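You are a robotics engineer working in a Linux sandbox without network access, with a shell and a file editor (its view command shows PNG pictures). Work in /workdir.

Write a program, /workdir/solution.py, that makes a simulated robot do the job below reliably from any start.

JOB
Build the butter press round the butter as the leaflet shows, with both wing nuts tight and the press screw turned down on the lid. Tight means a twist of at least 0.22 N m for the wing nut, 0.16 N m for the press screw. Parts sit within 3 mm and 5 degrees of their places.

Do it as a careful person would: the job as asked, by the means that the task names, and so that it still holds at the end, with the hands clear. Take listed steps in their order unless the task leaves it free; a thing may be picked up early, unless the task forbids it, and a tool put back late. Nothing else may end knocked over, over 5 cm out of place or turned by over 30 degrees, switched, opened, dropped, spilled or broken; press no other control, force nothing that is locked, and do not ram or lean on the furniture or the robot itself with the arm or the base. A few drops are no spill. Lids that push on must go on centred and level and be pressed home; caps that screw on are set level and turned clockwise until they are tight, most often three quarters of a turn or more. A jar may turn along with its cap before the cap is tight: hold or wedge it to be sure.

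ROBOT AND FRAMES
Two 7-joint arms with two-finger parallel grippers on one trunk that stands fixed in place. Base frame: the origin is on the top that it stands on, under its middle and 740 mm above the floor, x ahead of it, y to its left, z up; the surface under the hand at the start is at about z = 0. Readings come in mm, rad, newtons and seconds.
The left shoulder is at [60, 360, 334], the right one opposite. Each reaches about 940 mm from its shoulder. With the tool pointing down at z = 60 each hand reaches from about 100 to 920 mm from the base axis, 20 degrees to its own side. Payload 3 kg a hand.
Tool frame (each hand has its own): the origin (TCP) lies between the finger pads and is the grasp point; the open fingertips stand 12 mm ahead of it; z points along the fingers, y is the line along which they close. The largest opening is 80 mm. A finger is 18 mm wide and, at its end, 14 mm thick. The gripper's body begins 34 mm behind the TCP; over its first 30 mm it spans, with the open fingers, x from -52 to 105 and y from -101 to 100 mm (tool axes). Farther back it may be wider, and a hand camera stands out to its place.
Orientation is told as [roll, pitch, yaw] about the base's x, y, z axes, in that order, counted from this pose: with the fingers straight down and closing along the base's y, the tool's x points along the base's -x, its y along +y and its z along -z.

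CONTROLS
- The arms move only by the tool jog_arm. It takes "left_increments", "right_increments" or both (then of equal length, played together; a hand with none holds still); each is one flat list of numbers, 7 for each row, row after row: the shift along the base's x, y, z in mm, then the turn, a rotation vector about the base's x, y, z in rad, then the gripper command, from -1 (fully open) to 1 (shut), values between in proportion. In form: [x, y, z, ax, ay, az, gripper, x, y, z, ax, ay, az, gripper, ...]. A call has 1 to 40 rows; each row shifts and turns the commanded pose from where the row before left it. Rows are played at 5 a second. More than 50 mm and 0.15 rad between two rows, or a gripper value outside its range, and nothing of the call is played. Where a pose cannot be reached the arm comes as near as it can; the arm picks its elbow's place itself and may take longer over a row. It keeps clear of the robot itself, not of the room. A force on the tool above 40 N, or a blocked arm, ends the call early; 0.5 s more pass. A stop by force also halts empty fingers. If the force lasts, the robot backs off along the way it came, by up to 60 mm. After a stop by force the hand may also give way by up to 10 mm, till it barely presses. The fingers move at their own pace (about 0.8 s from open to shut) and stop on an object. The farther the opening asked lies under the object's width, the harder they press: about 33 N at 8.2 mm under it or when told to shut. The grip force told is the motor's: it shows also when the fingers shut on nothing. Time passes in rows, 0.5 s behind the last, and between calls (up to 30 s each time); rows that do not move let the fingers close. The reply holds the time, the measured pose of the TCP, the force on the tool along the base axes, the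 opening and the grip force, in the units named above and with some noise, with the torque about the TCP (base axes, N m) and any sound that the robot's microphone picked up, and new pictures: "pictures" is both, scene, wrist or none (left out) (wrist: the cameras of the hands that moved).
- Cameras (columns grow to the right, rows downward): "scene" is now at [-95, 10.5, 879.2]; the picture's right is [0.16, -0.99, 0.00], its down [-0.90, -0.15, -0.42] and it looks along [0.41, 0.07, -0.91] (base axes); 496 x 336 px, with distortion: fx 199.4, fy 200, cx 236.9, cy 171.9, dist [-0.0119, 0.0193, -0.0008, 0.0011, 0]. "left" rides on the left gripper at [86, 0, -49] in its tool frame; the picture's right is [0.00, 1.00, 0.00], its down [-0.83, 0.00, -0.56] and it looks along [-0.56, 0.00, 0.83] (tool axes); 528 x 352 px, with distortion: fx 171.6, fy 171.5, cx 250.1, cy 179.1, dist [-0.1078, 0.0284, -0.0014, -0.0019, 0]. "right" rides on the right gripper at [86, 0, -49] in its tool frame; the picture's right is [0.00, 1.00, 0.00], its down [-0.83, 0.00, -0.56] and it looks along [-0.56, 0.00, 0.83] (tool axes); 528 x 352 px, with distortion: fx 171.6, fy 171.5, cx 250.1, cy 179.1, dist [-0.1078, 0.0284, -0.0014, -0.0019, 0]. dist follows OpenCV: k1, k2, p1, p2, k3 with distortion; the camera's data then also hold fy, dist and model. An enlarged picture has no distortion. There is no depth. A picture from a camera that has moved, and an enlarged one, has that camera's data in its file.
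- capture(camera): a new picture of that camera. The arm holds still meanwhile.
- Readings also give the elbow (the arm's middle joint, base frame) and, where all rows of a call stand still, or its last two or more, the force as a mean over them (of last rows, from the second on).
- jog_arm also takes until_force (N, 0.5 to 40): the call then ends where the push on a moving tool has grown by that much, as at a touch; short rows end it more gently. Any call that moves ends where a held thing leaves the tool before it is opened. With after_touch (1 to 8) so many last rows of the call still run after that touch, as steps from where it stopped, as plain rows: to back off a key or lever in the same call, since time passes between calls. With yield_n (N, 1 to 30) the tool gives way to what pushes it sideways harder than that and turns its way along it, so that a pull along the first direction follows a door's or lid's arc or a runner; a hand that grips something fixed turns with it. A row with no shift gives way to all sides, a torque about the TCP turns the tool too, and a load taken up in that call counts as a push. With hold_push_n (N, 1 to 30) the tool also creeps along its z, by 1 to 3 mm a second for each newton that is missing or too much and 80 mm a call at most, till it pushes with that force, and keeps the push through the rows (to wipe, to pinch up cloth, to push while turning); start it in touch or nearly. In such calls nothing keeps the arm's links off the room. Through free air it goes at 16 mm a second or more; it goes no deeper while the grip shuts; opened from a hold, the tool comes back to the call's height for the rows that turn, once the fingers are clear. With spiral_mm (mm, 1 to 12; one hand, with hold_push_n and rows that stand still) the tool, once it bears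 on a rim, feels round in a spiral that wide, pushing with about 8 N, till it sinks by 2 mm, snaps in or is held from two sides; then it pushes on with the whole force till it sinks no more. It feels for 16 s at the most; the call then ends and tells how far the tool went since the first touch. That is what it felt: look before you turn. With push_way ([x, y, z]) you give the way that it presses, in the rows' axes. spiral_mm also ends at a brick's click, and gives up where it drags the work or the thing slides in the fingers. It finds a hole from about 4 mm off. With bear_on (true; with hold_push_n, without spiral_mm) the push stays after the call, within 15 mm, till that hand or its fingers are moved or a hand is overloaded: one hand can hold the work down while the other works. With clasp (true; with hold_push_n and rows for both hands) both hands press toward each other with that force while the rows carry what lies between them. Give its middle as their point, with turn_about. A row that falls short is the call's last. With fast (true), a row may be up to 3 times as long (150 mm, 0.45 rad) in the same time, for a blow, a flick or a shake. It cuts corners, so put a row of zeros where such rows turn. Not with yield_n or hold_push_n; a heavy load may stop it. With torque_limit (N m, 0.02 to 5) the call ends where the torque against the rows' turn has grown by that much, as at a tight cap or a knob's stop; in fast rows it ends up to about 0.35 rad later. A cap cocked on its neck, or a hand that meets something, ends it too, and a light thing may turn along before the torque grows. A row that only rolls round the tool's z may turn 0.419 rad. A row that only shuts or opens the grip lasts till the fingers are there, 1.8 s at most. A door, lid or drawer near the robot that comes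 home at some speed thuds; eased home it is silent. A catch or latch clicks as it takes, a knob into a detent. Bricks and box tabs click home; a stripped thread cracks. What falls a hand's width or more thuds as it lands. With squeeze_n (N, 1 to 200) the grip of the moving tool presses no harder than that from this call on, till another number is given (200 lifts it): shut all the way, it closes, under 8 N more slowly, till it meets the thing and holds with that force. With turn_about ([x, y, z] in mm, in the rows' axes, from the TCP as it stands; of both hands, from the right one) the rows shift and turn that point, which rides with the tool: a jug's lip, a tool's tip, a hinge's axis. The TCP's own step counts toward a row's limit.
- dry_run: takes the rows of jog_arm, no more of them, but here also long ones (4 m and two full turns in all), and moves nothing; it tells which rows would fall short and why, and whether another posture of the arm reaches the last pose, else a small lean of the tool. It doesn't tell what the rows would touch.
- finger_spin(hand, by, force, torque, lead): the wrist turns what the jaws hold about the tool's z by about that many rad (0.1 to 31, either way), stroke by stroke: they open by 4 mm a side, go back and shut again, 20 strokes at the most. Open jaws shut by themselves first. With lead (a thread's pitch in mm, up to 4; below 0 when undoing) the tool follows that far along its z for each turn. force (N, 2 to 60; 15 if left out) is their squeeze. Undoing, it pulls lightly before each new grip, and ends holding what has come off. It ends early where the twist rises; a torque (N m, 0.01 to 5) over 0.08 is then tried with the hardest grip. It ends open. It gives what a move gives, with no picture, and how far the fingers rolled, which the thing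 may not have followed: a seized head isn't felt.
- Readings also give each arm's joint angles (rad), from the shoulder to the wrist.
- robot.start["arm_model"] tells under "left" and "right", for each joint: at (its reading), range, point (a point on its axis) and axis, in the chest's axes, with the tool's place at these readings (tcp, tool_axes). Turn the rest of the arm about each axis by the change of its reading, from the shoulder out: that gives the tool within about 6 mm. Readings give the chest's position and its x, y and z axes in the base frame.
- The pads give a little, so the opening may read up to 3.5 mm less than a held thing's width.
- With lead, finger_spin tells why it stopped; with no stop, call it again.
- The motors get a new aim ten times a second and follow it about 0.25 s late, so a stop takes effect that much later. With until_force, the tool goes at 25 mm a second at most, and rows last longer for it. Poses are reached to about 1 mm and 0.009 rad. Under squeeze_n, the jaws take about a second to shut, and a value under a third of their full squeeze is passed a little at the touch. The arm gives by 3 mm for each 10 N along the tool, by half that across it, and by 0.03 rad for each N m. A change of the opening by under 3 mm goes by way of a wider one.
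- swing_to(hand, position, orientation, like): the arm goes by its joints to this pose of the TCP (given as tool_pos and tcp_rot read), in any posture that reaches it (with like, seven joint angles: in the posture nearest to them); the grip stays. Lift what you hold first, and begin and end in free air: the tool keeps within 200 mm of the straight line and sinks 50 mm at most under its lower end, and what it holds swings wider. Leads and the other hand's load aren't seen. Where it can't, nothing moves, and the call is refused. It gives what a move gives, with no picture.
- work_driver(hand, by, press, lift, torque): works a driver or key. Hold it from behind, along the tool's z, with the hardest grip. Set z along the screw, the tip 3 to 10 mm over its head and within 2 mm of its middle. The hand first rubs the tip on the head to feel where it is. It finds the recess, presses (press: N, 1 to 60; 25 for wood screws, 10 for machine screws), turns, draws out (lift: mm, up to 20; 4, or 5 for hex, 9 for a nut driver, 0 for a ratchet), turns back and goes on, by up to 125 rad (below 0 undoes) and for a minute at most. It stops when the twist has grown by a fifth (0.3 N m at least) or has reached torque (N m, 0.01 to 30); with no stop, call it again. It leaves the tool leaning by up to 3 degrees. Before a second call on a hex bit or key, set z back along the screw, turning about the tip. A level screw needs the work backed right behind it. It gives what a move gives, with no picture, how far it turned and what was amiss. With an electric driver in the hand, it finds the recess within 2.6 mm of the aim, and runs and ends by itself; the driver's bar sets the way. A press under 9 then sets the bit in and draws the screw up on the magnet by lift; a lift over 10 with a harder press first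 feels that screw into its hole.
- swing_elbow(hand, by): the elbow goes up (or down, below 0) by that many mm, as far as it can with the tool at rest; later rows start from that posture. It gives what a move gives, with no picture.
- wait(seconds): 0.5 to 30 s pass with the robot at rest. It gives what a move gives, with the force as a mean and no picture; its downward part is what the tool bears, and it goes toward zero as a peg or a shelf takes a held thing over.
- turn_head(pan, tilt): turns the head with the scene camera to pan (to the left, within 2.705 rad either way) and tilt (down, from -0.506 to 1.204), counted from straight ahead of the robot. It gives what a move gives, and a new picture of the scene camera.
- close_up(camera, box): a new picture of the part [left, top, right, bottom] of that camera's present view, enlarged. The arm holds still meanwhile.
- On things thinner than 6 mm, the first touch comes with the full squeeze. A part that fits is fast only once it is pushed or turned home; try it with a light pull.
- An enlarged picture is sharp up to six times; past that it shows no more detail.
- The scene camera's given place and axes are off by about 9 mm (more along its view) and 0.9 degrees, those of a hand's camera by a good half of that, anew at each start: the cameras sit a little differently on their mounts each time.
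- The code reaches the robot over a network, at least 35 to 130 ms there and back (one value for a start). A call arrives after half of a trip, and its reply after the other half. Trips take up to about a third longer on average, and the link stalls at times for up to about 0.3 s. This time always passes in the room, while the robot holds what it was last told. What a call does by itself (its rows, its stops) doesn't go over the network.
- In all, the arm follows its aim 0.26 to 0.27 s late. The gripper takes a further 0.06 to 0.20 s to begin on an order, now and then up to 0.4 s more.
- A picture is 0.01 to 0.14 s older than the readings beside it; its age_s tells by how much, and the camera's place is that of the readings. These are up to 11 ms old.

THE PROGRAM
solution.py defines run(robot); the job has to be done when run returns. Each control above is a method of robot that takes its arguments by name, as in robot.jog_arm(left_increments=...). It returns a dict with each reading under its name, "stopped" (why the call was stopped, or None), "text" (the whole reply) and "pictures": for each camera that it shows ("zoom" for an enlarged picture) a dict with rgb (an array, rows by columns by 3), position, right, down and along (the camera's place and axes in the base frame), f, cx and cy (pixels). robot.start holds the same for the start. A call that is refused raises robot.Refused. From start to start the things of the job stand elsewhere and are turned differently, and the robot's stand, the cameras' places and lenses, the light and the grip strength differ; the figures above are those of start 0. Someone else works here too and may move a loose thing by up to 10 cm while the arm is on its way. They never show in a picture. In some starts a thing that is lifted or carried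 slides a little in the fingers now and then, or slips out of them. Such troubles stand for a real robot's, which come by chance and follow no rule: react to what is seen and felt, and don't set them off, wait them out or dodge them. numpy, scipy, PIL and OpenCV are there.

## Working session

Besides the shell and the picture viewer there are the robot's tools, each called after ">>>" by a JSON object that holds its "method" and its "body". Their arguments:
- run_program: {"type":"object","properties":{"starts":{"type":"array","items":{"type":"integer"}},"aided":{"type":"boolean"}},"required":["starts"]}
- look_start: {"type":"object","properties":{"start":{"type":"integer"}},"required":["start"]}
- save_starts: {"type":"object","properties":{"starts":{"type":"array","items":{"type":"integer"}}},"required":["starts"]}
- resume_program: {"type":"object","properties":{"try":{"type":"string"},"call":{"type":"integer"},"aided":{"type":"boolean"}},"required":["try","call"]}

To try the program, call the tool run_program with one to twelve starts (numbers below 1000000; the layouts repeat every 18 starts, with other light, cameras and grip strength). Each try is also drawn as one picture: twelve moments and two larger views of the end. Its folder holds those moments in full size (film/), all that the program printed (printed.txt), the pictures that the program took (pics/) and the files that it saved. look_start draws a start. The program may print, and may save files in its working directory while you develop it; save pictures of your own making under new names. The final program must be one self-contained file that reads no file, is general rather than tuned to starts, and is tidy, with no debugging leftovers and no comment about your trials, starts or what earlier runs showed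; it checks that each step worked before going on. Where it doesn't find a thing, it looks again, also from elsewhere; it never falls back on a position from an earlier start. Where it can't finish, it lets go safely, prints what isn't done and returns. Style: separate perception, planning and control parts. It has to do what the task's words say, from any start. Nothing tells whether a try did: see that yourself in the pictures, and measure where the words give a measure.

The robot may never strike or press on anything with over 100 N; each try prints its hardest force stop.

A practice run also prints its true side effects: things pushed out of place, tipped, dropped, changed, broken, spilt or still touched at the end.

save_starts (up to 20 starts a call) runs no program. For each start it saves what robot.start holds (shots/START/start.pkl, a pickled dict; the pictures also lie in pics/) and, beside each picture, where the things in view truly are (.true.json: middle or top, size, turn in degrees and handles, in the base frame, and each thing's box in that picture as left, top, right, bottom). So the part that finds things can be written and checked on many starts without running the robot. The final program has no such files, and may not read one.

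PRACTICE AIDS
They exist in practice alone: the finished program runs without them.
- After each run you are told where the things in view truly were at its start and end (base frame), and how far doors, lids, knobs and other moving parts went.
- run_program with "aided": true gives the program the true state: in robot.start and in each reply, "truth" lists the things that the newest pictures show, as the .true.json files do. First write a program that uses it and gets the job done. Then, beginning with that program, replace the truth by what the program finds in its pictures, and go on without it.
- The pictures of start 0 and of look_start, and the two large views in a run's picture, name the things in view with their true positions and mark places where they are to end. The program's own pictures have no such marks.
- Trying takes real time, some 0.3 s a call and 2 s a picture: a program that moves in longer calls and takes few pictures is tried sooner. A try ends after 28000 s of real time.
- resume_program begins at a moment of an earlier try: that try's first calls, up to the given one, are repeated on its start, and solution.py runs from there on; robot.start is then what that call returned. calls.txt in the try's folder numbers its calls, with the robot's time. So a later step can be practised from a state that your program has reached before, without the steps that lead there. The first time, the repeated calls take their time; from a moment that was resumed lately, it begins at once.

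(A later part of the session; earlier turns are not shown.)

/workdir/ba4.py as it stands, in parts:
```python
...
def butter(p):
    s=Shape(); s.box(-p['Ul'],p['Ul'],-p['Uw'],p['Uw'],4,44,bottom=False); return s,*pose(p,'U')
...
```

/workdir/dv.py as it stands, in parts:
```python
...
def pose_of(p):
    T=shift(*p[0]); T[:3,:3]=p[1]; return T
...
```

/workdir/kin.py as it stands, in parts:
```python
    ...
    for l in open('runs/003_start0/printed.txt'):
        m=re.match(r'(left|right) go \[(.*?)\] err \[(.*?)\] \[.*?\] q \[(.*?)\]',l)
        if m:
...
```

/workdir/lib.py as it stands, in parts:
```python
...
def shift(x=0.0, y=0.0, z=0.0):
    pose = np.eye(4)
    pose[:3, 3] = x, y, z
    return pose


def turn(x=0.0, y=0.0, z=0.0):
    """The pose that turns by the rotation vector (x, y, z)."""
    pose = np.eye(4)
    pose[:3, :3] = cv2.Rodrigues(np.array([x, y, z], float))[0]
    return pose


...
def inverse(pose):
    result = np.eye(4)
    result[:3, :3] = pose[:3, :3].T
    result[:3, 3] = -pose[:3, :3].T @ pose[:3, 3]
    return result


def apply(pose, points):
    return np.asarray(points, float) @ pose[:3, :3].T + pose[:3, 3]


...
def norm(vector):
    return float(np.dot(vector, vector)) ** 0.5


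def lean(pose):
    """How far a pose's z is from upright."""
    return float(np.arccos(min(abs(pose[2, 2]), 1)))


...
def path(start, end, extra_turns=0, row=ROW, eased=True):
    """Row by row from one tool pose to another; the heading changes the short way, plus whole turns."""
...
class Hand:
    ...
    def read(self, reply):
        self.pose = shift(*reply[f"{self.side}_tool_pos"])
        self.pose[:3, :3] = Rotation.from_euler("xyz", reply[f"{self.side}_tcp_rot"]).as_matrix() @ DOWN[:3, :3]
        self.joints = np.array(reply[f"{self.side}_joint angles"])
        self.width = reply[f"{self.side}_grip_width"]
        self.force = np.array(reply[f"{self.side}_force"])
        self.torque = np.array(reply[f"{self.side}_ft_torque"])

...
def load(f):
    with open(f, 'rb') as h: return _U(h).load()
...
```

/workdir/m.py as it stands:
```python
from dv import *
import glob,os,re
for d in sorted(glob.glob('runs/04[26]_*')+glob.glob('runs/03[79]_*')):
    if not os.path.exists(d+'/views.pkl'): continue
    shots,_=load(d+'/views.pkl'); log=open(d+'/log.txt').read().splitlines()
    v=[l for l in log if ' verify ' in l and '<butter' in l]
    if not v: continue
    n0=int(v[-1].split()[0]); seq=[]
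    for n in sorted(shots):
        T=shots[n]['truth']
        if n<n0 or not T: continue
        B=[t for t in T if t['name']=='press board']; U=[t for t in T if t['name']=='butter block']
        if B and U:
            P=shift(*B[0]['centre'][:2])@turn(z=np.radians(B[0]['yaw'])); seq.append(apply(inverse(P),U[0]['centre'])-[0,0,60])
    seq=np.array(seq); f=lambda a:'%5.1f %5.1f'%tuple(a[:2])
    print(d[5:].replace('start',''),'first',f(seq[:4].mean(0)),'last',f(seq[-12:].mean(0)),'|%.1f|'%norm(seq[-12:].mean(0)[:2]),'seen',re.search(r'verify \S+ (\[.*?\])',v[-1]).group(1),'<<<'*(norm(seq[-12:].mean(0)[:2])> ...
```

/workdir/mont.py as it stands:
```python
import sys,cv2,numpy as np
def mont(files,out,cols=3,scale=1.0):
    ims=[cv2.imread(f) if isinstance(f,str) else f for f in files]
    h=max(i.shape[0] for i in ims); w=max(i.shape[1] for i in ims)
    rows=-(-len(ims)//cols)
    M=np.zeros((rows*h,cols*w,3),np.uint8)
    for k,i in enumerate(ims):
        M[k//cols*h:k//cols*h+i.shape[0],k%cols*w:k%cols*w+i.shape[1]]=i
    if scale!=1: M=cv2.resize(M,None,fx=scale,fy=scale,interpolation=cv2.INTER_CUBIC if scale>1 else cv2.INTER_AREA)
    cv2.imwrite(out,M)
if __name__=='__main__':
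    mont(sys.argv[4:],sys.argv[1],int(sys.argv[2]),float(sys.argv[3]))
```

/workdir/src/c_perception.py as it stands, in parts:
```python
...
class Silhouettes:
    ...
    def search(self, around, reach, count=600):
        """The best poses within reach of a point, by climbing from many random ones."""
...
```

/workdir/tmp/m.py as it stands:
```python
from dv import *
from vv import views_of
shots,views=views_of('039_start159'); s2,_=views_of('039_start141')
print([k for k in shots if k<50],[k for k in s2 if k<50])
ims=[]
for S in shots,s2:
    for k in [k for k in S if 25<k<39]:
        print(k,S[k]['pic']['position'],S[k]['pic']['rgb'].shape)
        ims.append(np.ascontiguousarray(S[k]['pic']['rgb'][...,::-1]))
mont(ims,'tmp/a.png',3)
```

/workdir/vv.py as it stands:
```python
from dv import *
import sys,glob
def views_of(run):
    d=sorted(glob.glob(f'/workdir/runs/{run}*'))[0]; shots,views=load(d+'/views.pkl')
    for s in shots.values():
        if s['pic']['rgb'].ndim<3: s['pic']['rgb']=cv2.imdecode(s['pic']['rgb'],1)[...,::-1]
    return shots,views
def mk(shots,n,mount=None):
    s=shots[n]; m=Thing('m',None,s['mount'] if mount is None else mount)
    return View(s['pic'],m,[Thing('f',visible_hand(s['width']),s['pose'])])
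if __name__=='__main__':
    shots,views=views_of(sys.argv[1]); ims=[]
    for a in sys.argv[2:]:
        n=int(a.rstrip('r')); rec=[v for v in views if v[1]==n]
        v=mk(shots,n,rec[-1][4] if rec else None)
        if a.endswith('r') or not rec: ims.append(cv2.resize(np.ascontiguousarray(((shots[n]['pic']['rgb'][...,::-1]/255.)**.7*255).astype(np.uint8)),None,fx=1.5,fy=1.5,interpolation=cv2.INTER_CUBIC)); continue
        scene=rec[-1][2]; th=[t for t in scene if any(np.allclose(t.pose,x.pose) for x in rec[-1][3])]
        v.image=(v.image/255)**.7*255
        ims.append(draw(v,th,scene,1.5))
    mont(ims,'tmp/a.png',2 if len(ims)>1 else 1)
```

```bash
cd /workdir && cat > m2.py <<'E'
from dv import *
import glob,os,re,sys
for r in sys.argv[1:]:
    d='runs/'+r
    shots,_=load(d+'/views.pkl'); log=open(d+'/log.txt').read().splitlines()
    v=[l for l in log if ' verify ' in l and '<butter' in l]
    n0=int(v[-1].split()[0]); last=None
    print(r)
    marks={int(l.split()[0]):l for l in log if l[:1] in ' 0123456789' and l.split() and l.split()[0].isdigit() and (' verify ' in l or ' sight ' in l or 'close look' in l)}
    for n in sorted(shots):
        T=shots[n]['truth']
        if n<n0 or not T: continue
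        B=[t for t in T if t['name']=='press board']; U=[t for t in T if t['name']=='butter block']
        if B and U:
            P=shift(*B[0]['centre'][:2])@turn(z=np.radians(B[0]['yaw'])); o=apply(inverse(P),U[0]['centre'])-[0,0,60]
            if last is None or norm(o-last)>0.35:
                m=[marks[k] for k in marks if n<=k<=n+1]
                print('  ',n,np.round(o,1),round((U[0]['yaw']-B[0]['yaw']+90)%180-90,1), (m[0].split()[2:4], re.findall(r'<(\w+)',m[0])[-1]) if m else '')
                last=o
E
./py m2.py 037_start126 042_start144 046_start327; ./py m.py
```

```text
037_start126
   108 [-1.  -0.2  0. ] 0.0 (['verify', '0.89'], 'board')
   205 [-1.5  2.8  0. ] 0.0 (['sight', '0.84'], 'clamp')
   410 [-0.5  3.   0. ] 0.0 (['verify', '0.61'], 'board')
042_start144
   105 [-1.2  0.8  0. ] 0.0 (['verify', '0.79'], 'butter')
   130 [-1.   5.9  0. ] 0.0 (['verify', '0.83'], 'side')
   193 [-0.5  3.   0. ] 1.0 (['sight', '0.76'], 'side')
   327 [-1.5  2.8  0. ] 1.0 (['verify', '0.70'], 'lid')
   448 [-0.5  3.   0. ] 1.0 (['verify', '0.79'], 'nut')
046_start327
   127 [-0.  0.  0.] 0.0 (['verify', '0.83'], 'butter')
   179 [ 1.1 -3.   0. ] 1.0 (['verify', '0.87'], 'side')
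   253 [ 1.1 -2.   0. ] 0.0 (['verify', '0.83'], 'clamp')
   433 [ 0.1 -2.   0. ] 0.0 (['verify', '0.83'], 'nut')
   536 [ 1.1 -2.   0. ] 0.0 (['verify', '0.67'], 'nut')
   596 [ 1.1 -3.   0. ] 1.0 (['verify', '0.67'], 'screw')
037_126 first  -1.0  -0.2 last  -0.8   2.9 |3.0| seen [-0.22 0.06 1.15] <<<
037_127 first   1.2   1.1 last   1.2   1.6 |2.0| seen [0.61 0.00 2.86] <<<
037_128 first   0.0   0.0 last  -0.5  -0.3 |0.6| seen [-0.44 1.13 0.92] 
037_130 first   0.0   0.0 last   0.2   0.1 |0.2| seen [-0.22 -0.93 1.09] 
037_131 first   2.4   1.4 last   2.2   0.5 |2.2| seen [0.50 -1.23 1.29] <<<
037_132 first   0.7   1.2 last   0.7   1.2 |1.4| seen [0.74 -1.18 0.75] 
037_133 first   1.0   0.0 last   1.0   0.0 |1.0| seen [-0.51 -0.91 0.45] 
037_134 first  -0.1   1.0 last  -0.0   0.6 |0.6| seen [0.22 0.53 0.81] 
037_135 first   1.0  -0.1 last   0.4  -0.8 |0.9| seen [-0.11 -0.42 1.28] 
037_136 first   2.1  -0.7 last   2.1  -0.7 |2.2| seen [-0.21 -0.78 1.75] <<<
037_137 first  -1.0   1.0 last  -0.6   1.0 |1.2| seen [0.62 0.15 1.00] 
037_140 first   0.9  -0.3 last   0.7   0.7 |0.9| seen [0.26 -0.02 1.62] 
039_141 first   0.0   1.0 last   0.0   0.9 |0.9| seen [0.33 -0.99 0.77] 
039_143 first   1.0   1.0 last  -0.0   1.1 |1.1| seen [1.06 -0.02 1.28] 
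039_144 first  -0.2   1.0 last  -0.2   1.0 |1.0| seen [0.55 -0.24 0.93] 
039_146 first  -1.0   1.0 last  -0.7  -0.2 |0.7| seen [0.19 1.49 0.20] 
039_148 first  -2.2   0.5 last  -1.4   0.6 |1.6| seen [0.79 1.32 1.19] 
039_150 first   0.2  -1.0 last   0.2  -1.0 |1.0| seen [-0.78 -0.65 1.51] 
039_151 first   2.0   1.0 last   1.1   1.0 |1.5| seen [0.66 -0.97 2.57] 
039_153 first   0.1   1.0 last  -0.3   0.7 |0.7| seen [0.78 1.30 1.02] 
039_157 first  -0.0   1.0 last  -0.0   1.0 |1.0| seen [0.64 0.39 1.10] 
039_160 first   0.0   0.0 last   0.5   0.1 |0.5| seen [-0.11 0.10 1.05] 
039_161 first   0.0   0.0 last  -0.0  -1.1 |1.1| seen [0.23 0.49 2.76] 
042_144 first  -1.2   0.8 last  -0.5   3.0 |3.0| seen [0.20 -0.80 2.33] <<<
042_159 first  -1.0   0.0 last  -1.0   0.0 |1.0| seen [-0.01 0.11 0.40] 
042_163 first   2.0  -0.3 last   2.0   0.6 |2.1| seen [0.28 -0.77 1.09] <<<
042_164 first  -1.0   1.0 last   0.0   0.7 |0.7| seen [0.22 0.93 1.80] 
042_165 first  -0.0   0.0 last   0.0  -0.3 |0.3| seen [-0.68 0.61 1.42] 
042_167 first  -0.7   1.2 last  -0.2   0.3 |0.4| seen [0.21 0.87 1.51] 
042_170 first  -0.9  -1.1 last  -0.1  -1.8 |1.8| seen [-1.63 0.98 1.31] 
042_172 first   2.0   0.3 last   1.6   0.5 |1.7| seen [0.37 -0.61 1.15] 
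042_173 first  -1.0   1.0 last  -1.3   0.6 |1.5| seen [0.18 0.52 1.30] 
042_174 first   0.0   0.0 last  -0.8   0.8 |1.2| seen [0.43 -1.03 0.47] 
042_176 first   2.2   0.3 last   1.9   0.4 |1.9| seen [1.25 -1.17 1.16] <<<
042_178 first   0.0   0.0 last   0.0   0.0 |0.0| seen [-0.23 0.25 0.77] 
046_306 first  -1.2   0.8 last  -1.0  -0.2 |1.0| seen [0.95 0.19 1.41] 
046_318 first   1.2  -0.7 last   0.6  -0.8 |1.0| seen [-0.59 -1.12 1.70] 
046_319 first  -1.0  -1.0 last  -1.0  -0.6 |1.2| seen [-0.29 1.50 1.82] 
046_320 first  -1.3  -0.6 last  -1.0   0.2 |1.0| seen [-0.58 1.53 2.73] 
046_321 first  -1.0   0.0 last  -0.7   0.0 |0.7| seen [-0.03 0.23 1.66] 
046_322 first   0.9  -0.4 last   1.5  -1.4 |2.1| seen [0.13 -0.38 1.55] <<<
046_323 first   1.0   1.0 last   1.0  -0.4 |1.1| seen [0.72 -0.30 0.84] 
046_324 first  -1.0  -0.2 last  -1.0  -0.2 |1.0| seen [-0.37 0.43 0.98] 
046_325 first   0.1   1.0 last   0.2   1.3 |1.3| seen [0.54 0.18 0.86] 
046_326 first   0.0   0.0 last   0.0   0.0 |0.0| seen [0.01 0.84 1.90] 
046_327 first  -0.0   0.0 last   0.7  -2.1 |2.2| seen [-0.26 1.00 1.51] <<<
046_328 first  -1.2   0.7 last  -1.5   0.6 |1.7| seen [0.78 0.67 0.84] 
```

```bash
cd /workdir && ./lg 042_start144 105 200 190 | head -50; echo; ./lg 046_start327 127 182 190 | head -40; echo;  ./lg 037_start126 108 210 190 | head -50
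```

```text
 105  209.9 verify 0.79 [0.20 -0.80 2.33] v105 <butter [291.4 64.1 42.3] -99.8 err [-0.78 -1.43 1.83] 0.2 t0>
 108  218.3 plan side left fit -0.51 [0 0 76.5] 0 0.30 [257.0 70.2] 
 110  221.0 close look 0.93 [-0.30 -0.44] <side [408.8 324.5 8.0] -100.1 err [-0.17 -0.53 0] -0.1 t0> v110
 113  225.7 gripped 13.4 [-0.97 -0.33 0]
 114  227.4   lifted [-0.10 0.10 -1.30]
 120  240.7   side view 0.63 [0.44 0.28 -0.73](-1 0 1) v120 <board [291.4 64.9 0] 80.1 err [0.41 0.86 0] 0.1 t0>
 120  240.7 sight 0.73 [0.39 0.49] [-0.40 0.10 -0.41](-1 -1 -2) v116 v120 <side [255.9 70.3 91.7] -100.0 err [-0.07 -0.65 0.71] -0.0 t1>
 124  249.9   binds [0.69 -3.8 3.5](1 2 -1) [-1.90 -0.20 -0.50]
 126  253.1 insert [0.29 -2.19 -1.69](3 4 1) [-0.50 3.5 2.10] [0.06 0.01 0.02]
 130  257.7   press 0.54 v130 <board [291.2 64.6 -0.08] 80.1 err [0.28 0.60 -0.08] 0.1 t0>
 131  257.7   side view 0.55 [0.80 0.79 -0.56](1 -1 1) v131 <board [291.2 64.6 0] 80.1 err [0.24 0.59 0] 0.1 t0>
 131  257.7 verify 0.83 [-0.06 -1.16 0.04] v130 v131 <side [257.5 69.3 18.0] -100.0 err [0.20 -0.64 0.04] 0.0 t0>
 136  271.6 plan side left fit 0.27 [0 0 76.5] 0 0.34 [325.2 58.7] 
 138  274.2 close look 0.93 [-0.61 0.43] <side [460.1 316.2 8.0] -100.1 err [0.07 0.16 -0] -0.1 t0> v138
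 141  279.0 gripped 13.7 [0.77 -0.34 0.50]
 142  280.7   lifted [0.60 0.20 -1.60]
 148  298.6   side view 0.59 [0.71 -0.03 -1.11](-1 0 0) v148 <board [291.0 64.0 0] 80.2 err [-0.01 -0.05 0] 0.2 t0>
 148  298.6   held 0.75 0.79 [-0.24 -0.11 -0.93](1 1 -1) <side [325.5 59.8 92.0] 79.8 err [0.34 -1.06 -0] -0.2 t0> <side [325.5 60.1 92.4] 79.8 err [0.38 -0.94 0.42] -0.2 t0>
 148  298.6 sight 0.79 [-0.26 -0.64] [-0.24 -0.11 -0.93](1 1 -1) v145 v148 <side [325.5 60.1 92.4] 79.8 err [0.38 -0.94 0.42] -0.2 t0>
 150  302.1 insert early [0.23 0.27 62.5](0 -4 1) [0.50 -0.30 1.90]
 153  303.6   side view 0.58 [0.67 -0.02 -0.93](-1 0 0) v153 <board [290.8 64.0 0] 80.2 err [-0.18 0.03 0] 0.2 t0>
 153  303.6   held 0.76 0.79 [0.12 -0.28 -0.72](1 2 1) <side [324.8 59.2 90.5] 80.3 err [-0.36 -0.72 0.50] 0.3 t0> <side [324.8 59.4 90.8] 80.3 err [-0.33 -0.60 0.81] 0.3 t0>
 153  303.6 sight 0.79 [-0.17 0.07] [-0.08 -0.28 -0.40](1 0 0) v152 v153 <side [324.8 59.2 90.5] 80.3 err [-0.36 -0.72 0.50] 0.3 t0>
 155  307.3 insert early [-0.13 0.33 62.0](-3 3 1) [0.10 0.40 1.20]
 158  308.8   side view 0.58 [0.60 -0.12 -1.04](-1 0 -0) v158 <board [291.0 63.7 0] 80.3 err [-0.02 -0.25 0] 0.3 t0>
 158  308.8   held 0.75 0.79 [0.22 -0.01 -0.79](1 5 -1) <side [324.7 57.1 91.6] 80.4 err [-0.17 -0.89 0.57] 0.4 t1> <side [324.8 57.5 92.0] 80.3 err [-0.15 -0.64 0.98] 0.3 t1>
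 158  308.8 sight 0.79 [0.16 -0.28] [0.22 -0.01 -0.79](1 5 -1) v157 v158 <side [324.8 57.5 92.0] 80.3 err [-0.15 -0.64 0.98] 0.3 t1>
 160  312.5 insert early [-0.13 0.35 62.4](3 3 2) [-0.30 -1.20 0]
 163  314.0   side view 0.58 [0.68 -0.09 -1.21](-1 0 0) v163 <board [290.9 63.7 0] 80.2 err [-0.08 -0.25 0] 0.2 t0>
 163  314.0   held 0.74 0.78 [0.15 -0.04 -0.97](1 5 -1) <side [325.3 58.4 90.6] 80.3 err [0.37 -0.55 -0.40] 0.3 t1> <side [325.3 58.7 91.2] 80.3 err [0.41 -0.41 0.17] 0.3 t1>
 163  314.0 sight 0.78 [-0.06 -0] [0.15 -0.04 -0.97](1 5 -1) v162 v163 <side [325.3 58.7 91.2] 80.3 err [0.41 -0.41 0.17] 0.3 t1>
 165  317.8 insert early [0.39 0.18 62.7](2 -4 -7) [-0.20 0.20 1.40]
 168  319.2   side view 0.58 [0.58 -0.10 -1.08](-1 1 0) v168 <board [290.8 63.8 0] 80.3 err [-0.16 -0.21 -0] 0.3 t0>
 168  319.2   held 0.76 0.79 [0.12 0.02 -0.86](1 7 -1) <side [324.9 56.8 90.7] 79.9 err [-0.31 -1.16 0.71] -0.1 t0> <side [324.9 57.2 91.2] 79.8 err [-0.28 -0.91 1.16] -0.2 t0>
 168  319.2 sight 0.79 [-0.08 0.05] [0.12 0.02 -0.86](1 7 -1) v167 v168 <side [324.9 57.2 91.2] 79.8 err [-0.28 -0.91 1.16] -0.2 t0>
 170  323.0 insert early [-0.14 0.27 62.4](-4 2 1) [-0.90 -1.10 0]
 173  324.5   side view 0.58 [0.58 -0.08 -1.03](-1 0 0) v173 <board [290.9 63.9 0] 80.3 err [-0.12 -0.12 0] 0.3 t0>
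 173  324.5   held 0.76 0.78 [0.48 -0.03 -0.51](1 10 -1) <side [323.2 58.3 90.1] 80.4 err [0.29 -0.40 0.11] 0.4 t1> <side [323.2 58.8 90.4] 80.4 err [0.30 -0.15 0.41] 0.4 t1>
 173  324.5 sight 0.78 [0.04 0.08] [0.06 0.03 -0.21](0 6 -2) v172 v173 <side [323.2 58.3 90.1] 80.4 err [0.29 -0.40 0.11] 0.4 t1>
 175  328.3 insert early [-0.18 -0.36 61.8](2 4 2) [1 0.90 1.50]
 178  329.8   side view 0.58 [0.68 -0.08 -1.07](-1 0 0) v178 <board [290.9 63.9 0] 80.2 err [-0.07 -0.15 0] 0.2 t0>
 178  329.8   held 0.76 0.78 [0.62 0.02 -0.52](1 12 -0) <side [326.0 57.6 91.3] 80.4 err [0.07 -0.45 0.26] 0.4 t1> <side [326.0 58.1 91.6] 80.4 err [0.08 -0.22 0.61] 0.4 t1>
 178  329.8 sight 0.78 [0.05 -0.02] [0.18 0.07 -0.16](0 6 -1) v177 v178 <side [326.0 57.6 91.3] 80.4 err [0.07 -0.45 0.26] 0.4 t1>
 180  333.6 insert early [0.77 0.55 61.8](2 4 2) [0.90 -0.80 1.20]
 183  335.1   side view 0.58 [0.76 -0.02 -1.06](-1 0 0) v183 <board [290.8 63.9 0] 80.2 err [-0.19 -0.15 0] 0.2 t0>
 183  335.1   held 0.75 0.79 [0.35 -0.15 -0.73](1 10 -1) <side [323.8 59.3 91.0] 80.4 err [-0.13 -0.73 0] 0.4 t1> <side [323.8 59.7 91.4] 80.3 err [-0.11 -0.49 0.43] 0.3 t1>
 183  335.1 sight 0.79 [-0.12 -0] [0.35 -0.15 -0.73](1 10 -1) v182 v183 <side [323.8 59.7 91.4] 80.3 err [-0.11 -0.49 0.43] 0.3 t1>
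 187  344.4   binds [0.28 3.7 3.2](1 3 1) [-0.60 -0.40 -0.10]
 189  347.5   binds [0.78 3.4 3.2](-1 3 1) [-0.30 1 1.20]
 191  350.6 insert [0.48 3.3 2.93](1 1 2) [-0.20 0.20 2.10] [0.02 0.02 -0.08]

 127  254.1 verify 0.83 [-0.26 1 1.51] v127 <butter [322.0 84.6 41.5] -92.2 err [-0.11 0.45 1.01] -0.2 t0>
 130  259.3 plan side left fit -0.63 [0 0 76.5] 0 0.35 [287.7 84.8] 
 132  262.3 close look 0.86 [-1.13 -0.86] <side [416.4 385.3 8.0] -111.3 err [-0.61 -0.68 0] -0.3 t0> v132
 135  266.9 gripped 13.5 [-0.11 -0.78 -0.30]
 136  268.5   lifted [-0.90 0.10 -1.50]
 142  283.0   side view 0.79 [0.23 0.46 0.26](1 1 1) v142 <board [322.3 84.1 0] 87.7 err [0.33 0.08 0] -0.3 t0>
 142  283.0 sight 0.81 [0.18 0.64] [0.34 0.40 -0.35](-2 2 -3) v138 v142 <side [287.5 84.0 90.4] -92.4 err [0.25 -0.07 0.35] 0.6 t1>
 146  292.0 insert [0.19 -0.36 -0.85](-2 -2 0) [1.30 -1.50 -1.50] [-0.04 0 -0.02]
 151  295.7   side view 0.80 [0.56 0.60 -0.26](1 0 2) v151 <board [322.2 83.9 0] 87.6 err [0.19 -0.13 -0] -0.4 t0>
 151  295.7 verify 0.86 [-0.08 -0.03 -0.10] v150 v151 <side [287.7 85.3 17.9] -92.3 err [-0.36 -0.71 -0.10] -0.3 t0>
 156  309.2 plan side left fit -0.16 [0 0 76.5] 0 0.54 [356.7 82.4] 
 158  311.6 close look 0.84 [-0.39 0.21] <side [465.7 367.4 8.0] -111.3 err [0.71 0.39 -0] -0.3 t0> v158
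 161  316.0 gripped 13.6 [1.31 0.09 -0.20]
 162  317.6   lifted [-0.20 -0.10 -0.80]
 168  335.1   side view 0.82 [-0.20 0.56 -0.27](1 2 0) v168 <board [322.0 84.1 0] 87.8 err [0.05 0.12 0] -0.2 t0>
 168  335.1 sight 0.83 [-0.14 0.25] [0.45 -0.71 -0.36](2 -1 -4) v165 v168 <side [355.7 81.3 90.0] 87.8 err [0.79 -0.58 -0.03] -0.2 t1>
 172  343.9   binds [-0.01 -2.52 2.57](-9 2 2) [0.70 -0.70 -1.30]
 174  346.7 insert [0.49 -1.22 -2.03](-9 4 3) [-2.10 10.6 11.1] [0.04 0.12 -0.12]
 180  352.4   side view 0.81 [0.75 0.67 -0.60](1 1 1) v180 <board [321.6 83.9 0] 87.6 err [-0.36 -0.09 0] -0.4 t0>
 180  352.4 verify 0.87 [0.48 -0.86 0.25] v179 v180 <side [356.5 81.7 18.2] 87.7 err [-0.41 -0.39 0.25] -0.3 t0>

 108  208.4 verify 0.89 [-0.22 0.06 1.15](-5 6 0) v108 <butter [291.2 64.4 41.1] 80.5 err [0.36 -0.50 0.65] 0.5 t0> <board [291.5 64.3 0] 80.4 err [0.45 0.35 -0] 0.4 t0>
 111  216.2 plan side left fit -0.51 [0 0 76.5] 0 0.30 [257.4 70.1] 
 113  218.6 close look 0.91 [-0.02 0.20] <side [409.4 325.0 8.0] -100.0 err [0.36 -0.04 0] -0.0 t0> v113
 116  223.2 gripped 13.3 [-0.14 0.96 0.70]
 119  230.4 sight 0.81 [-0.04 0.21] [-0.54 0.15 -0.10](0 -2 0) v119 <side [259.0 72.5 94.3] -99.3 err [-0.17 -0.77 0.31] -0.3 t0>
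 123  239.9 insert [-0.07 -0.99 -0.59](3 -1 1) [0.20 0 4.1] [0.10 0.01 -0.05]
 127  243.7 verify 0.91 [0.10 0.44 0.29](9 -2 -2) v127 <side [257.3 71.1 18.3] -99.8 err [0.25 0.79 0.29] 0.2 t0> <board [291.2 64.9 0] 80.3 err [0.22 0.86 0] 0.3 t0>
 130  251.0 plan side left fit 0.42 [0 0 76.5] 0 0.34 [325.2 59.0] 
 132  253.4 close look 0.90 [-0.13 -0.23] <side [460.5 315.6 8.0] -100.0 err [0.50 -0.44 -0] -0.0 t0> v132
 135  258.2 gripped 13.6 [-0.90 0.56 -0.70]
 139  271.1 sight 0.85 [0.16 -0.09] [-0.39 0.29 -0.06](-1 1 1) v139 <side [324.3 56.0 89.3] 80.5 err [0.28 0.07 0.26] -0.5 t1>
 143  279.3 insert [1.01 -0.51 -0.54](1 0 2) [0.10 -0.30 0.70] [0.06 0.04 -0.04]
 147  283.3 verify 0.94 [0.36 0.48 -0.11](6 2 2) v147 <side [325.7 59.6 17.9] 80.5 err [0.77 0.44 -0.11] 0.5 t0> <board [291.3 64.9 0] 80.4 err [0.33 0.94 0] 0.4 t0>
 150  288.3 plan end left fit 3.2 [0 -15.0 69.8] 0.60 0.47 [281.9 9.2] 
 152  290.8 close look 0.97 [-0.39 -0.28] <end [470.4 -158.7 8.0] -85.8 err [-0.56 0.31 0] 0.2 t0> v152
 155  295.2 gripped 11.8 [-0.03 0.52 -0.63]
 158  301.6 sight 0.87 [-0.22 -0.46] [-0.33 0.28 0.20](0 2 1) v158 <end [282.3 9.9 99.5] -99.5 err [-0.99 -0.04 -0.55] 0.5 t1>
 161  310.2 insert [-0.02 -0.25 -0.28](-3 -1 -3) [-1.30 1.30 3.0] [0.01 -0.02 0.05]
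 165  314.7 verify 0.90 [0.50 0.08 -1.22](-6 -9 -1) v165 <end [282.3 8.8 26.8] -99.6 err [0.04 0 -1.22] -0.6 t0> <board [291.2 64.5 0] 80.5 err [0.16 0.45 0] 0.5 t0>
 168  319.9 plan end left fit 3.8 [0 15.0 69.8] 0.60 0.97 [300.5 120.2] 
 170  322.4 close look 0.97 [-0.47 -0.06] <end [474.6 -218.3 8.0] 94.2 err [-0.37 -0.33 -0] 0.2 t0> v170
 173  326.8 gripped 11.9 [-0.23 -0.12 -0.23]
 177  338.4 sight 0.92 [0.63 0.18] [0.29 0.17 -0.06](0 1 1) v177 <end [300.9 120.1 101.6] -99.6 err [-0.18 -0.08 0.60] 0.4 t0>
 180  346.9 insert [0.66 0.14 0.31](-3 -2 -3) [-0.40 -0.50 0.60] [0.01 0.04 0.02]
 184  351.1 verify 0.94 [-0.39 0.28 1](-4 0 -4) v184 <end [300.9 120.4 29.0] -99.8 err [-1.14 -0.45 1] 0.2 t0> <board [291.8 64.4 0] 80.4 err [0.83 0.42 0] 0.4 t0>
 190  365.1 plan clamp right fit 3.8 [0 -15.0 45.1] 0.60 0.85 [280.1 -5.1] 
 192  367.8 close look 0.95 [0.58 -0.94] <clamp [357.2 -133.7 -0] 98.6 err [0.24 -0.74 -0] 0.6 t0> v192
 195  371.9 gripped 12.6 [0.87 0.90 -0.13]
 198  377.7 TIPPED [4] v198 [<side [324.8 59.1 18.0] 80.5 err [-1.24 0.10 0] 0.5 t1>]
 198  377.7 sight 0.87 [-1.10 0.39] [0.31 -0.30 0.06](0 1 -1) v198 <clamp [279.9 -5.4 102.2] 80.5 err [-0.03 -0.46 0.18] 0.5 t1>
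 202  384.1 insert [-0.98 0.85 20.8](2 -1 2) [-2.70 0 2.70] [0.01 0.01 0.01]
 205  386.9   press 0.40 v205 <board [293.5 63.9 0.22] 79.4 err [2.44 -0.06 0.22] -0.6 t0>
 205  386.9   held 0.52 0.84 True [-5.9 -0.44 -2.46](0 -132 -0)
 205  386.9 sight 0.84 [2.73 -0.91] [-5.9 -0.44 -2.46](0 -132 -0) v205 <clamp [286.4 -6.2 100.5] 80.3 err [1.06 0.24 1.34] 0.3 t11>
 205  386.9 TROUBLE the clamp has shifted in the fingers [[294.1 -7.1 147.0]]
 205  386.9 park 1.18 [340.0 -108.0]
 208  395.4 set down [0.36 -0.58 -0.46](-3 1 -1)
```

```bash
cd /workdir && cat src/e_control.py
```

```text
# ======================================================================================
# Control
# ======================================================================================

class Trouble(Exception):
    """A step did not go as planned; it may be tried again."""


class Blocked(Trouble):
    """The arm did not get where it was sent."""


class Dropped(Trouble):
    """The held part left the fingers."""


class Hand:
    """One arm with its gripper and its camera.

    The robot takes steps, not poses, so aim keeps count of the pose that the hand was last sent to.
    A stop makes that count unsure; doubt is its variance, against that of the hand's arrivals.
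    """

    def __init__(self, robot, side):
        self.robot, self.side, self.sign = robot, side, 1 if side == "left" else -1
        self.arm = Arm(robot.start["arm_model"][side], np.array(robot.start["chest position"]))
        self.read(robot.start)
        self.aim, self.doubt, self.opening = self.pose, 1.0, 80.0
        self.barred = []        # the poses near which a swing met something
        self.mount = Thing("camera mount", None)
        self.lens = robot.start["pictures"][side]
        self.camera = inverse(self.pose) @ View(self.lens, self.mount).stated
        self.front = shift(480, self.sign * 300, 400) @ DOWN
        self.rest = shift(-60, self.sign * 880, 420) @ turn(z=self.sign * 1.8) @ DOWN

    def read(self, reply):
        self.pose = shift(*reply[f"{self.side}_tool_pos"])
        self.pose[:3, :3] = Rotation.from_euler("xyz", reply[f"{self.side}_tcp_rot"]).as_matrix() @ DOWN[:3, :3]
        self.joints = np.array(reply[f"{self.side}_joint angles"])
        self.width = reply[f"{self.side}_grip_width"]
        self.force = np.array(reply[f"{self.side}_force"])
        self.torque = np.array(reply[f"{self.side}_ft_torque"])

    def here(self):
        return Route([self.aim], self.joints)

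    def increments(self, poses):
        rows = [[*difference(a, b), 1 - self.opening / 40] for a, b in zip([self.aim] + poses, poses)]
        return {f"{self.side}_increments": np.ravel(rows).tolist()}

    def can_follow(self, route):
        """Asks the robot whether it could go this way."""
        poses = route.poses[::-int(np.ceil(len(route.poses) / 40))][::-1]
        try:
            text = self.robot.dry_run(**self.increments(poses))["text"]
        except self.robot.Refused:
            return True     # too long to be asked in one piece; each move is still checked as it ends
        note('dry', text[:200] if "every row" not in text else 'ok')  # DEBUG
        return "every row is in reach" in text

    def lose_count(self):
        self.aim, self.doubt = self.pose, 6.0

    def play(self, poses, **options):
        """Goes through the poses, one a row. Tells why the move was stopped, or None."""
        for first in range(0, len(poses), 40):
            batch = poses[first:first + 40]
            try:
                reply = self.robot.jog_arm(**self.increments(batch), **options)
            except self.robot.Refused as refusal:
                raise Trouble(f"a move was refused ({refusal})") from None
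            self.read(reply)
            self.aim = batch[-1]
            self.reply = reply  # DEBUG
            if reply["stopped"]:
                "row's line" in reply["stopped"] or note('stop', reply["stopped"], self.pose[:3, 3], self.force, self.torque)  # DEBUG
                self.lose_count()
                if "left the tool" in reply["stopped"]:
                    raise Dropped("the part slipped out of the fingers")
                return reply["stopped"]
        return None

    def travel(self, poses):
        """A move through free air, which must arrive. Where it arrives sets the aim right."""
        for _ in range(2):
            end = poses[-1]
            if self.play(poses + [end]):
                raise Blocked("the hand met something on its way")
            error, trust = difference(end, self.pose), self.doubt / (self.doubt + 1)
            if norm(error[:3]) > 3 or norm(error[3:]) > .02: note('off', error, self.doubt, self.joints)  # DEBUG
            if norm(error[:3]) > 12 or norm(error[3:]) > 0.1:
                self.lose_count()
                raise Blocked("the arm fell short")
            if norm(error[:3]) > 3.5 or norm(error[3:]) > 0.025:
                trust = 0.85
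            self.aim, self.doubt = advance(end, trust * error), trust + 0.02
            if trust * norm(error[:3]) < 1:
                return
            poses = path(self.aim, end)

    def go(self, pose):
        self.travel(path(self.aim, pose))

    def go_by(self, *waypoints):
        """Goes through waypoints, bending round the shoulder and turning the way that the wrist can."""
        self.travel(self.arm.through(self.here(), waypoints).poses[1:] or [self.aim])

    def try_swing(self, pose):
        if any(norm(difference(pose, other) * [1, 1, 1, 100, 100, 100]) < 50 for other in self.barred):
            return False
        angles = Rotation.from_matrix((pose @ DOWN)[:3, :3]).as_euler("xyz")
        try:
            reply = self.robot.swing_to(hand=self.side, position=pose[:3, 3].tolist(), orientation=angles.tolist(),
                                        like=self.arm.posture(pose).joints.tolist())
        except self.robot.Refused:
            note('refused', self.side, self.pose[:3, 3], pose[:3, 3])  # DEBUG
            return False
        self.read(reply)
        self.aim, self.doubt = pose, 0.2
        if np.abs(self.joints - self.arm.posture(pose).joints).max() > .3: note('swing', self.side, difference(self.pose, pose), self.joints - self.arm.posture(pose).joints)  # DEBUG
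        if reply["stopped"]:
            note('swing stopped', reply["stopped"], self.pose[:3, 3], self.joints)  # DEBUG
            self.barred += [pose] * (norm((pose - self.pose)[:3, 3]) < 100)
            self.lose_count()
            raise Blocked("the hand met something on its way")
        return True

    def withdraw(self):
        """Takes the hand up to where it can swing; if the other arm is in the way, it first draws back from it."""
        for _ in range(4):
            try:
                return self.go_by(self.arm.over(self.aim, max(self.aim[2, 3], 210)), self.arm.ready(self.aim))
            except Blocked:
                self.play(path(self.aim, shift(*35 * unit((self.front - self.aim)[:2, 3])) @ self.aim))
        raise Blocked("the arm is stuck")

    def swing(self, pose):
        """Takes the empty hand to a pose high up, with the arm in its usual posture; tells whether it could."""
        if self.pose[2, 3] < READY_HEIGHT - 10:
            self.withdraw()
        for stop in self.arm.round_shoulder(self.aim, pose):
            self.try_swing(stop)
        return self.try_swing(pose) or self.try_swing(self.front) and self.try_swing(pose)

    def retire(self):
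        """Takes the hand out of the other one's way."""
        if norm(self.pose[:3, 3] - self.rest[:3, 3]) > 20:
            self.swing(self.rest)

    def touch(self, pose, force, row=4.0):
        """Goes slowly and straight toward a pose; tells whether it met something on the way."""
        start, way, doubt = self.aim, difference(self.aim, pose), self.doubt
        stopped = self.play(path(start, pose, row=(row, 0.05), eased=False), until_force=force)
        if stopped and "on the row's line" in stopped:
            on_line = advance(start, way * (difference(start, self.pose)[:3] @ way[:3]) / (way[:3] @ way[:3]))
            if norm(difference(on_line, self.pose)[:3]) < 2:
                self.aim, self.doubt = on_line, doubt + 1
        return bool(stopped)

    def bear(self, poses, force):
        """Goes through the poses while the fingertips keep pressing on what is under them."""
        self.play([self.aim] * 3 + poses, hold_push_n=force, push_way=[0, 0, -1], until_force=3 * force)
        self.lose_count()

    def ease(self, pose):
        """Goes gently and straight to a pose."""
        self.travel(path(self.aim, pose, row=(8, 0.1)))

    def set_opening(self, opening, **options):
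        self.opening = float(np.clip(opening, 0, 80))
        if self.play([self.aim], **options):
            self.play([self.aim], **options)

    def twist(self, axis, drop, torque, row):
        """Turns half a turn clockwise about an upright axis; tells whether it ended early, at this torque.

        Once the work resists, the hand goes on by small steps and measures at rest.
        """
        start = self.aim
        if not self.play(stroke(start, axis, -np.pi, drop, row), torque_limit=torque / 2):
            return False
        done = np.pi / 2 - wrap(hand_heading(self.aim) - hand_heading(start) + np.pi / 2)
        for _ in np.arange(done, np.pi + 0.25, 0.04):
            self.play(stroke(self.aim, axis, -0.04) * 3)
            note('  creep', wrap(hand_heading(self.pose) - hand_heading(start)), self.torque, self.force, self.width)  # DEBUG
            if self.torque[2] > torque:
                return True
        return False

    def look(self, points):
        """An undistorted close-up that shows the points as large as can be."""
        local = apply(inverse(self.pose @ self.camera), points)
        rays = (local[:, :2] / local[:, 2:].clip(min=1)).clip(-1.6, 1.6)
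        square = (rays ** 2).sum(1, keepdims=True).clip(max=2.5)
        k1, k2 = self.lens["dist"][:2]
        pixels = rays * (1 + k1 * square + k2 * square ** 2) * self.lens["f"] + [self.lens["cx"], self.lens["cy"]]
        whole = np.array(self.lens["rgb"].shape[1::-1], float)
        low, high = pixels.min(0).clip(0, whole), pixels.max(0).clip(0, whole)
        size = whole * np.clip(((high - low) / whole).max(), 1 / 6, 1)
        corner = ((low + high - size) / 2).clip(0, whole - size)
        reply = self.robot.close_up(camera=self.side, box=np.r_[corner, corner + size].round().astype(int).tolist())
        fingers = Thing("fingers", visible_hand(self.width), self.pose)
        return View(reply["pictures"]["zoom"], self.mount, [fingers])
```

```bash
cd /workdir && cat > m3.py <<'E'
from dv import *
import glob,os,re,sys
rows=[]
for d in sorted(glob.glob('runs/04[26]_*')+glob.glob('runs/03[79]_*')):
    if not os.path.exists(d+'/views.pkl'): continue
    shots,_=load(d+'/views.pkl'); log=open(d+'/log.txt').read().splitlines()
    v=[l for l in log if ' verify ' in l and '<butter' in l]; s=[l for l in log if ' sight ' in l and '<butter' in l]
    if not v or not s: continue
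    n0=int(v[-1].split()[0]); ns=int(re.search(r' v(\d+)',s[-1]).group(1))
    H=pose_of(shots[ns]['pose'])
    T=shots[n0]['truth']
    B=[t for t in T if t['name']=='press board'][0]; U=[t for t in T if t['name']=='butter block'][0]
    P=turn(z=np.radians(B['yaw']))
    if P[:2,0]@H[:2,0]<0: P=P@turn(z=np.pi)
    o=(np.array(U['centre'])-B['centre'])@P[:3,:3]
    e=np.array([float(x) for x in re.search(r'<butter.*?err \[(.*?)\]',s[-1]).group(1).split()])@P[:3,:3]
    ev=np.array([float(x) for x in re.search(r'<butter.*?err \[(.*?)\]',v[-1]).group(1).split()])@P[:3,:3]
    sv=np.array([float(x) for x in re.search(r'verify \S+ \[(.*?)\]',v[-1]).group(1).split()])@P[:3,:3]
    ins=[l for l in log if ' insert ' in l and ns<int(l.split()[0])<n0][-1]
    ei=np.array([float(x) for x in re.search(r'insert \[(.*?)\]',ins).group(1).split()])@P[:3,:3]
    sl=np.array([float(x) for x in re.findall(r'\[(.*?)\]',s[-1])[1].split()])
    rows.append(np.r_[o[:2],e,ei,sv,ev,lean(H)])
    print(d[5:].replace('start',''),shots[ns]['hand'][0],' '.join('%5.1f'%x+(' |' if i in(1,4,7,10,13) else '') for i,x in enumerate(rows[-1])), U['size'] if len(rows)<3 else '')
rows=np.array(rows); print('true xy | sight err | insert | verify seen | verify err| lean');print(np.round(rows.mean(0),2)); print(np.round(rows.std(0),2))
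E
./py m3.py; grep -n "def fit_held" -A42 src/c_perception.py
```

```text
314:def fit_held(views, part, scene, tool):
315-    """Fits a held part. It is taken to sit as it was gripped, unless a slid pose agrees clearly better.
316-
317-    A single view shows a slide poorly; with a second one it is looked for farther, and believed sooner.
318-    """
319-    held, slid, single = inverse(tool) @ part.pose, part.at(part.pose), len(views) == 1
320-    spin = np.array([0, 0, 0, 0, 0, 0.2 * (part.name in ("lid", "nut"))])       # these are held by a round stem
321-    pivots = 0.07 * (np.arange(-1, 2) if single else np.arange(-4, 5))
322-    starts = [tool @ shift(z=z) @ turn(y=pivot) @ held for z in (0, 4) for pivot in pivots]
323-    others, play = [thing for thing in scene if thing is not part], LOOSELY_HELD * [1 if single else 4, 1, 1, 1, 1, 1]
324-    as_gripped = [tool @ shift(x) @ held for x in (0, -1, 1)]
325-    firm = best_fit(views, part, others, FIRMLY_HELD + spin, as_gripped, inverse(held))
326-    loose = best_fit(views, slid, others, play + spin, starts, inverse(held))
327-    if loose > firm + .02: note('  held', firm, loose, difference(held, inverse(tool) @ slid.pose), part, slid)  # DEBUG
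328-    if loose > firm + (0.11 if single else 0.03):
329-        part.pose = slid.pose
330-    return max(firm, loose)
331-
332-
333-def fit_seated(views, part, scene):
334-    """Fits a part that should be on its seat. Two views can also tell whether it is resting on one end."""
335-    size, middle = np.ptp(part.shape.corners()[:, :2], axis=0), shift(*part.shape.centre())
336-    across = np.eye(3)[size.argmin()]
337-    cocked = [part.pose @ shift(z=5) @ middle @ turn(*across * rise / size.max()) @ inverse(middle)
338-              for rise in span(10)]
339-    return best_fit(views, part, scene, SEATED, [part.pose] + cocked * (len(views) > 1), middle)
340-
341-
342-def has_tipped(view, side, scene):
343-    """Whether a side leans in its groove."""
344-    foot, others = shift(z=5), [thing for thing in scene if thing is not side]
345-    starts = [side.pose @ foot @ turn(x=roll) @ inverse(foot) for roll in (0, 0.08, 0.14, -0.14)]
346-    scores = [best_fit([view], side.at(start), others, IN_GROOVE, [start], foot) for start in starts]
347-    return max(scores) > scores[0] + 0.2
348-
349-
350-def overlaps(thing, scene):
351-    """Whether the thing's middle lies within another part of the kit, other than its holder."""
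352-    for other in scene:
353-        if other.kind and other.name != thing.kind.holder:
354-            middle, corners = apply(inverse(other.pose), thing.centre()), other.shape.corners()
355-            if (middle > corners.min(0) - 3).all() and (middle < corners.max(0) + 3).all():
356-                return TrueTraceback (most recent call last):
  File "/workdir/m3.py", line 10, in <module>
    H=pose_of(shots[ns]['pose'])
  File "/workdir/dv.py", line 6, in pose_of
    T=shift(*p[0]); T[:3,:3]=p[1]; return T
TypeError: shift() takes from 0 to 3 positional arguments but 4 were given
```

```bash
cd /workdir && sed -i "s/H=pose_of(shots\[ns\]\['pose'\])/H=np.array(shots[ns]['pose'])/" m3.py && ./py m3.py
```

```text
037_126 l  -1.0  -0.2 |   0.5   0.3   0.1 |  -0.2  -0.4   0.1 |  -0.0  -0.2   1.1 |   0.4   0.4   0.7 |   0.5 [92.0, 48.0, 40.0]
037_127 l  -1.1  -0.9 |   0.4  -0.1  -0.3 |  -0.3  -0.4   0.3 |  -0.1  -0.6   2.9 |   0.7   0.1   2.4 |   0.3 [92.0, 48.0, 40.0]
037_128 l   0.0   0.0 |  -0.8   0.4  -0.2 |   0.3   0.3  -0.0 |   1.1   0.4   0.9 |   0.7  -0.0   0.4 |   0.1 
037_130 l   0.0   0.0 |  -0.4  -0.5  -0.9 |  -0.1  -0.4  -0.4 |   1.0   0.0   1.1 |   0.6   0.4   0.6 |   0.5 
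037_131 l  -2.4  -1.4 |   0.2  -0.3   0.1 |  -1.0   0.2  -0.1 |  -1.3  -0.2   1.3 |   0.5  -0.0   0.8 |   0.5 
037_132 l   0.7   1.2 |  -0.8   0.3  -0.5 |   0.3   0.8   0.0 |   1.0   1.0   0.8 |   0.4   0.2   0.2 |   0.5 
037_133 r   1.0  -0.0 |  -0.1  -0.3  -0.3 |   0.5  -0.2  -0.0 |   0.9  -0.5   0.5 |   0.9  -0.6  -0.1 |   0.2 
037_134 l   0.1  -1.0 |   0.0  -0.3   0.2 |  -0.0  -0.6   0.1 |   0.5  -0.2   0.8 |   0.2   0.2   0.3 |   0.3 
037_135 l  -1.0   0.1 |  -0.5   0.0  -0.4 |  -1.3   0.2   0.1 |  -0.4   0.2   1.3 |  -0.0  -0.5   0.8 |   0.4 
037_136 l  -2.1   0.7 |   0.2   0.2   0.1 |  -1.0  -0.2   0.5 |  -0.8   0.1   1.8 |   1.3  -0.4   1.2 |   0.3 
037_137 r  -1.0   1.0 |   0.6   0.7  -0.5 |  -0.4   0.5   0.2 |  -0.1   0.6   1.0 |   1.2   0.7   0.5 |   0.2 
037_140 l  -0.9   0.3 |  -0.5  -0.3  -0.5 |   0.1   0.0   0.1 |  -0.1  -0.2   1.6 |   1.0  -0.6   1.1 |   0.4 
039_141 r   0.0   1.0 |  -0.5  -0.2  -0.4 |   0.0   0.5   0.3 |   1.0   0.3   0.8 |   0.4  -0.4   0.3 |   0.0 
039_143 l  -1.0  -1.0 |  -0.9  -0.2  -0.7 |  -0.4  -1.3  -0.3 |  -0.0  -1.1   1.3 |   1.2   0.5   0.8 |   0.5 
039_144 l  -0.2   1.0 |   0.3  -0.7  -0.1 |   0.1   0.6   0.9 |   0.1   0.6   0.9 |   0.0  -0.6   0.4 |   0.5 
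039_146 l   1.0  -1.0 |  -0.3  -0.4  -0.9 |   0.4  -0.2  -0.5 |   1.5  -0.2   0.2 |   0.3   0.3  -0.3 |   0.2 
039_148 l  -2.2   0.5 |   0.8  -0.0  -0.2 |  -0.6   0.2   0.4 |  -1.5   0.4   1.2 |   0.6   1.0   0.7 |   0.4 
039_150 l   0.2  -1.0 |   0.2   0.3  -0.6 |  -0.1  -0.3   0.2 |   0.8  -0.6   1.5 |   0.7   0.6   1.0 |   0.4 
039_151 r   2.0   1.0 |  -0.2  -0.8  -0.3 |   0.7   0.8   0.4 |   1.0   0.7   2.6 |  -0.6  -0.8   2.1 |   0.2 
039_153 l  -0.1  -1.0 |  -0.3   0.3  -0.8 |   0.2  -0.8  -0.1 |   1.2  -0.9   1.0 |   0.8  -0.4   0.5 |   0.5 
039_157 l   0.0  -1.0 |  -0.5  -0.1  -1.4 |  -0.8  -0.6  -0.7 |   0.4  -0.6   1.1 |   0.4   0.8   0.6 |   0.4 
039_160 l   0.0   0.0 |  -1.1   0.3  -0.3 |  -0.6  -0.3  -0.2 |   0.1   0.1   1.0 |  -0.3   0.2   0.5 |   0.5 
039_161 l   0.0   0.0 |  -0.7  -0.9   0.1 |   0.5  -0.1   0.5 |   0.5  -0.2   2.8 |  -0.1  -0.6   2.3 |   0.5 
042_144 l  -1.2   0.8 |  -0.2   0.1  -0.5 |  -0.7   0.2   0.2 |   0.8   0.3   2.3 |   1.5  -0.5   1.8 |   0.5 
042_159 r  -1.0   0.0 |   0.2   0.3  -0.8 |  -0.5  -0.0  -0.2 |  -0.1  -0.0   0.4 |   1.3   0.5  -0.1 |   0.0 
042_163 l  -2.0   0.3 |   0.8  -0.6  -0.2 |  -0.5  -0.0  -0.1 |  -0.8  -0.2   1.1 |   1.0  -0.6   0.6 |   0.3 
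042_164 l   1.0  -1.0 |   0.1   0.4   0.3 |   0.3  -0.5   0.5 |   0.9  -0.2   1.8 |  -0.2   0.1   1.3 |   0.2 
042_165 l   0.0   0.0 |  -0.3   0.8   0.8 |   0.4   0.4   1.5 |   0.6   0.7   1.4 |   0.1   0.4   0.9 |   0.5 
042_167 l   0.7  -1.2 |  -0.6   0.4  -0.2 |  -0.1  -0.2   0.2 |   0.8  -0.4   1.5 |  -0.1   0.0   1.0 |   0.4 
042_170 l   0.9   1.1 |  -0.3   0.1  -0.1 |  -0.2   1.1  -0.1 |   0.9   1.7   1.3 |   0.3   0.1   0.8 |   0.3 
042_172 l  -2.0  -0.3 |   0.6  -0.1  -0.6 |   0.1   0.0   0.4 |  -0.6  -0.5   1.1 |   0.9  -0.2   0.7 |   0.4 
042_173 r  -1.0   1.0 |   0.3  -0.6   0.0 |  -0.5   0.2   0.5 |  -0.5   0.2   1.3 |   0.6  -0.3   0.8 |   0.2 
042_174 l   0.0   0.0 |  -0.5  -0.3  -0.4 |  -0.4   0.5  -0.0 |   0.9   0.7   0.5 |   0.7   0.1  -0.0 |   0.2 
042_176 l  -2.2  -0.3 |   0.6   0.7  -0.3 |  -0.5  -1.2   0.9 |  -1.5  -0.8   1.2 |   0.3  -0.2   0.7 |   0.5 
042_178 l   0.0   0.0 |  -1.1  -0.2  -0.0 |   0.1   0.2   0.0 |   0.3   0.1   0.8 |   0.2  -0.6   0.3 |   0.5 
046_306 l  -1.2   0.8 |   1.1   0.4  -0.2 |   0.3   1.5  -0.1 |  -0.4   0.9   1.4 |   0.6  -0.1   0.9 |   0.5 
046_318 l   1.2  -0.7 |   0.1   0.0   0.3 |   0.7  -0.3   0.1 |   1.2  -0.3   1.7 |   0.7   1.2   1.2 |   0.2 
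046_319 l   1.0   1.0 |  -0.9  -0.3  -1.1 |   0.7   0.3  -0.2 |   1.5   0.3   1.8 |   0.5  -0.3   1.3 |   0.4 
046_320 l   1.3   0.6 |  -1.2   0.0   0.7 |   0.4   0.2   1.7 |   1.6   0.1   2.7 |  -0.6  -0.6   2.2 |   0.5 
046_321 r  -1.0   0.0 |  -0.4   0.2  -0.5 |  -1.0  -0.1   0.0 |  -0.2  -0.0   1.7 |   0.5   0.1   1.2 |   0.0 
046_322 l  -0.9   0.4 |   0.3  -0.2  -0.3 |  -1.1  -0.0  -0.0 |  -0.4   0.0   1.5 |   0.6  -0.1   1.0 |   0.4 
046_323 l  -1.0  -1.0 |  -0.8   0.5  -0.2 |  -0.2  -1.0  -0.2 |  -0.3  -0.7   0.8 |   0.4   0.6   0.3 |   0.5 
046_324 l  -1.0  -0.2 |   1.8  -0.3  -1.0 |  -0.2  -0.3   0.2 |  -0.4  -0.4   1.0 |   1.2  -0.2   0.5 |   0.5 
046_325 l  -0.1  -1.0 |  -0.2  -0.3  -0.6 |  -0.8  -0.4   0.3 |   0.1  -0.6   0.9 |  -0.2  -0.1   0.4 |   0.3 
046_326 l   0.0   0.0 |  -0.7   0.2  -0.4 |   0.2  -0.2   0.6 |   0.8  -0.0   1.9 |   0.7  -0.5   1.4 |   0.1 
046_327 l   0.0   0.0 |  -0.7  -0.3  -1.0 |   0.4   0.2   0.5 |   1.0   0.3   1.5 |   0.4   0.1   1.0 |   0.5 
046_328 l  -1.2   0.7 |   0.3  -0.5  -0.3 |  -0.4   0.5   0.4 |  -0.8   0.6   0.8 |  -0.7  -0.1   0.3 |   0.5 
true xy | sight err | insert | verify seen | verify err| lean
[-0.37 -0.01 -0.14 -0.03 -0.33 -0.16 -0.02  0.18  0.26  0.01  1.32  0.47
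 -0.01  0.82  0.34]
[1.04 0.74 0.62 0.4  0.43 0.51 0.54 0.43 0.79 0.54 0.6  0.51 0.47 0.6
 0.15]
```

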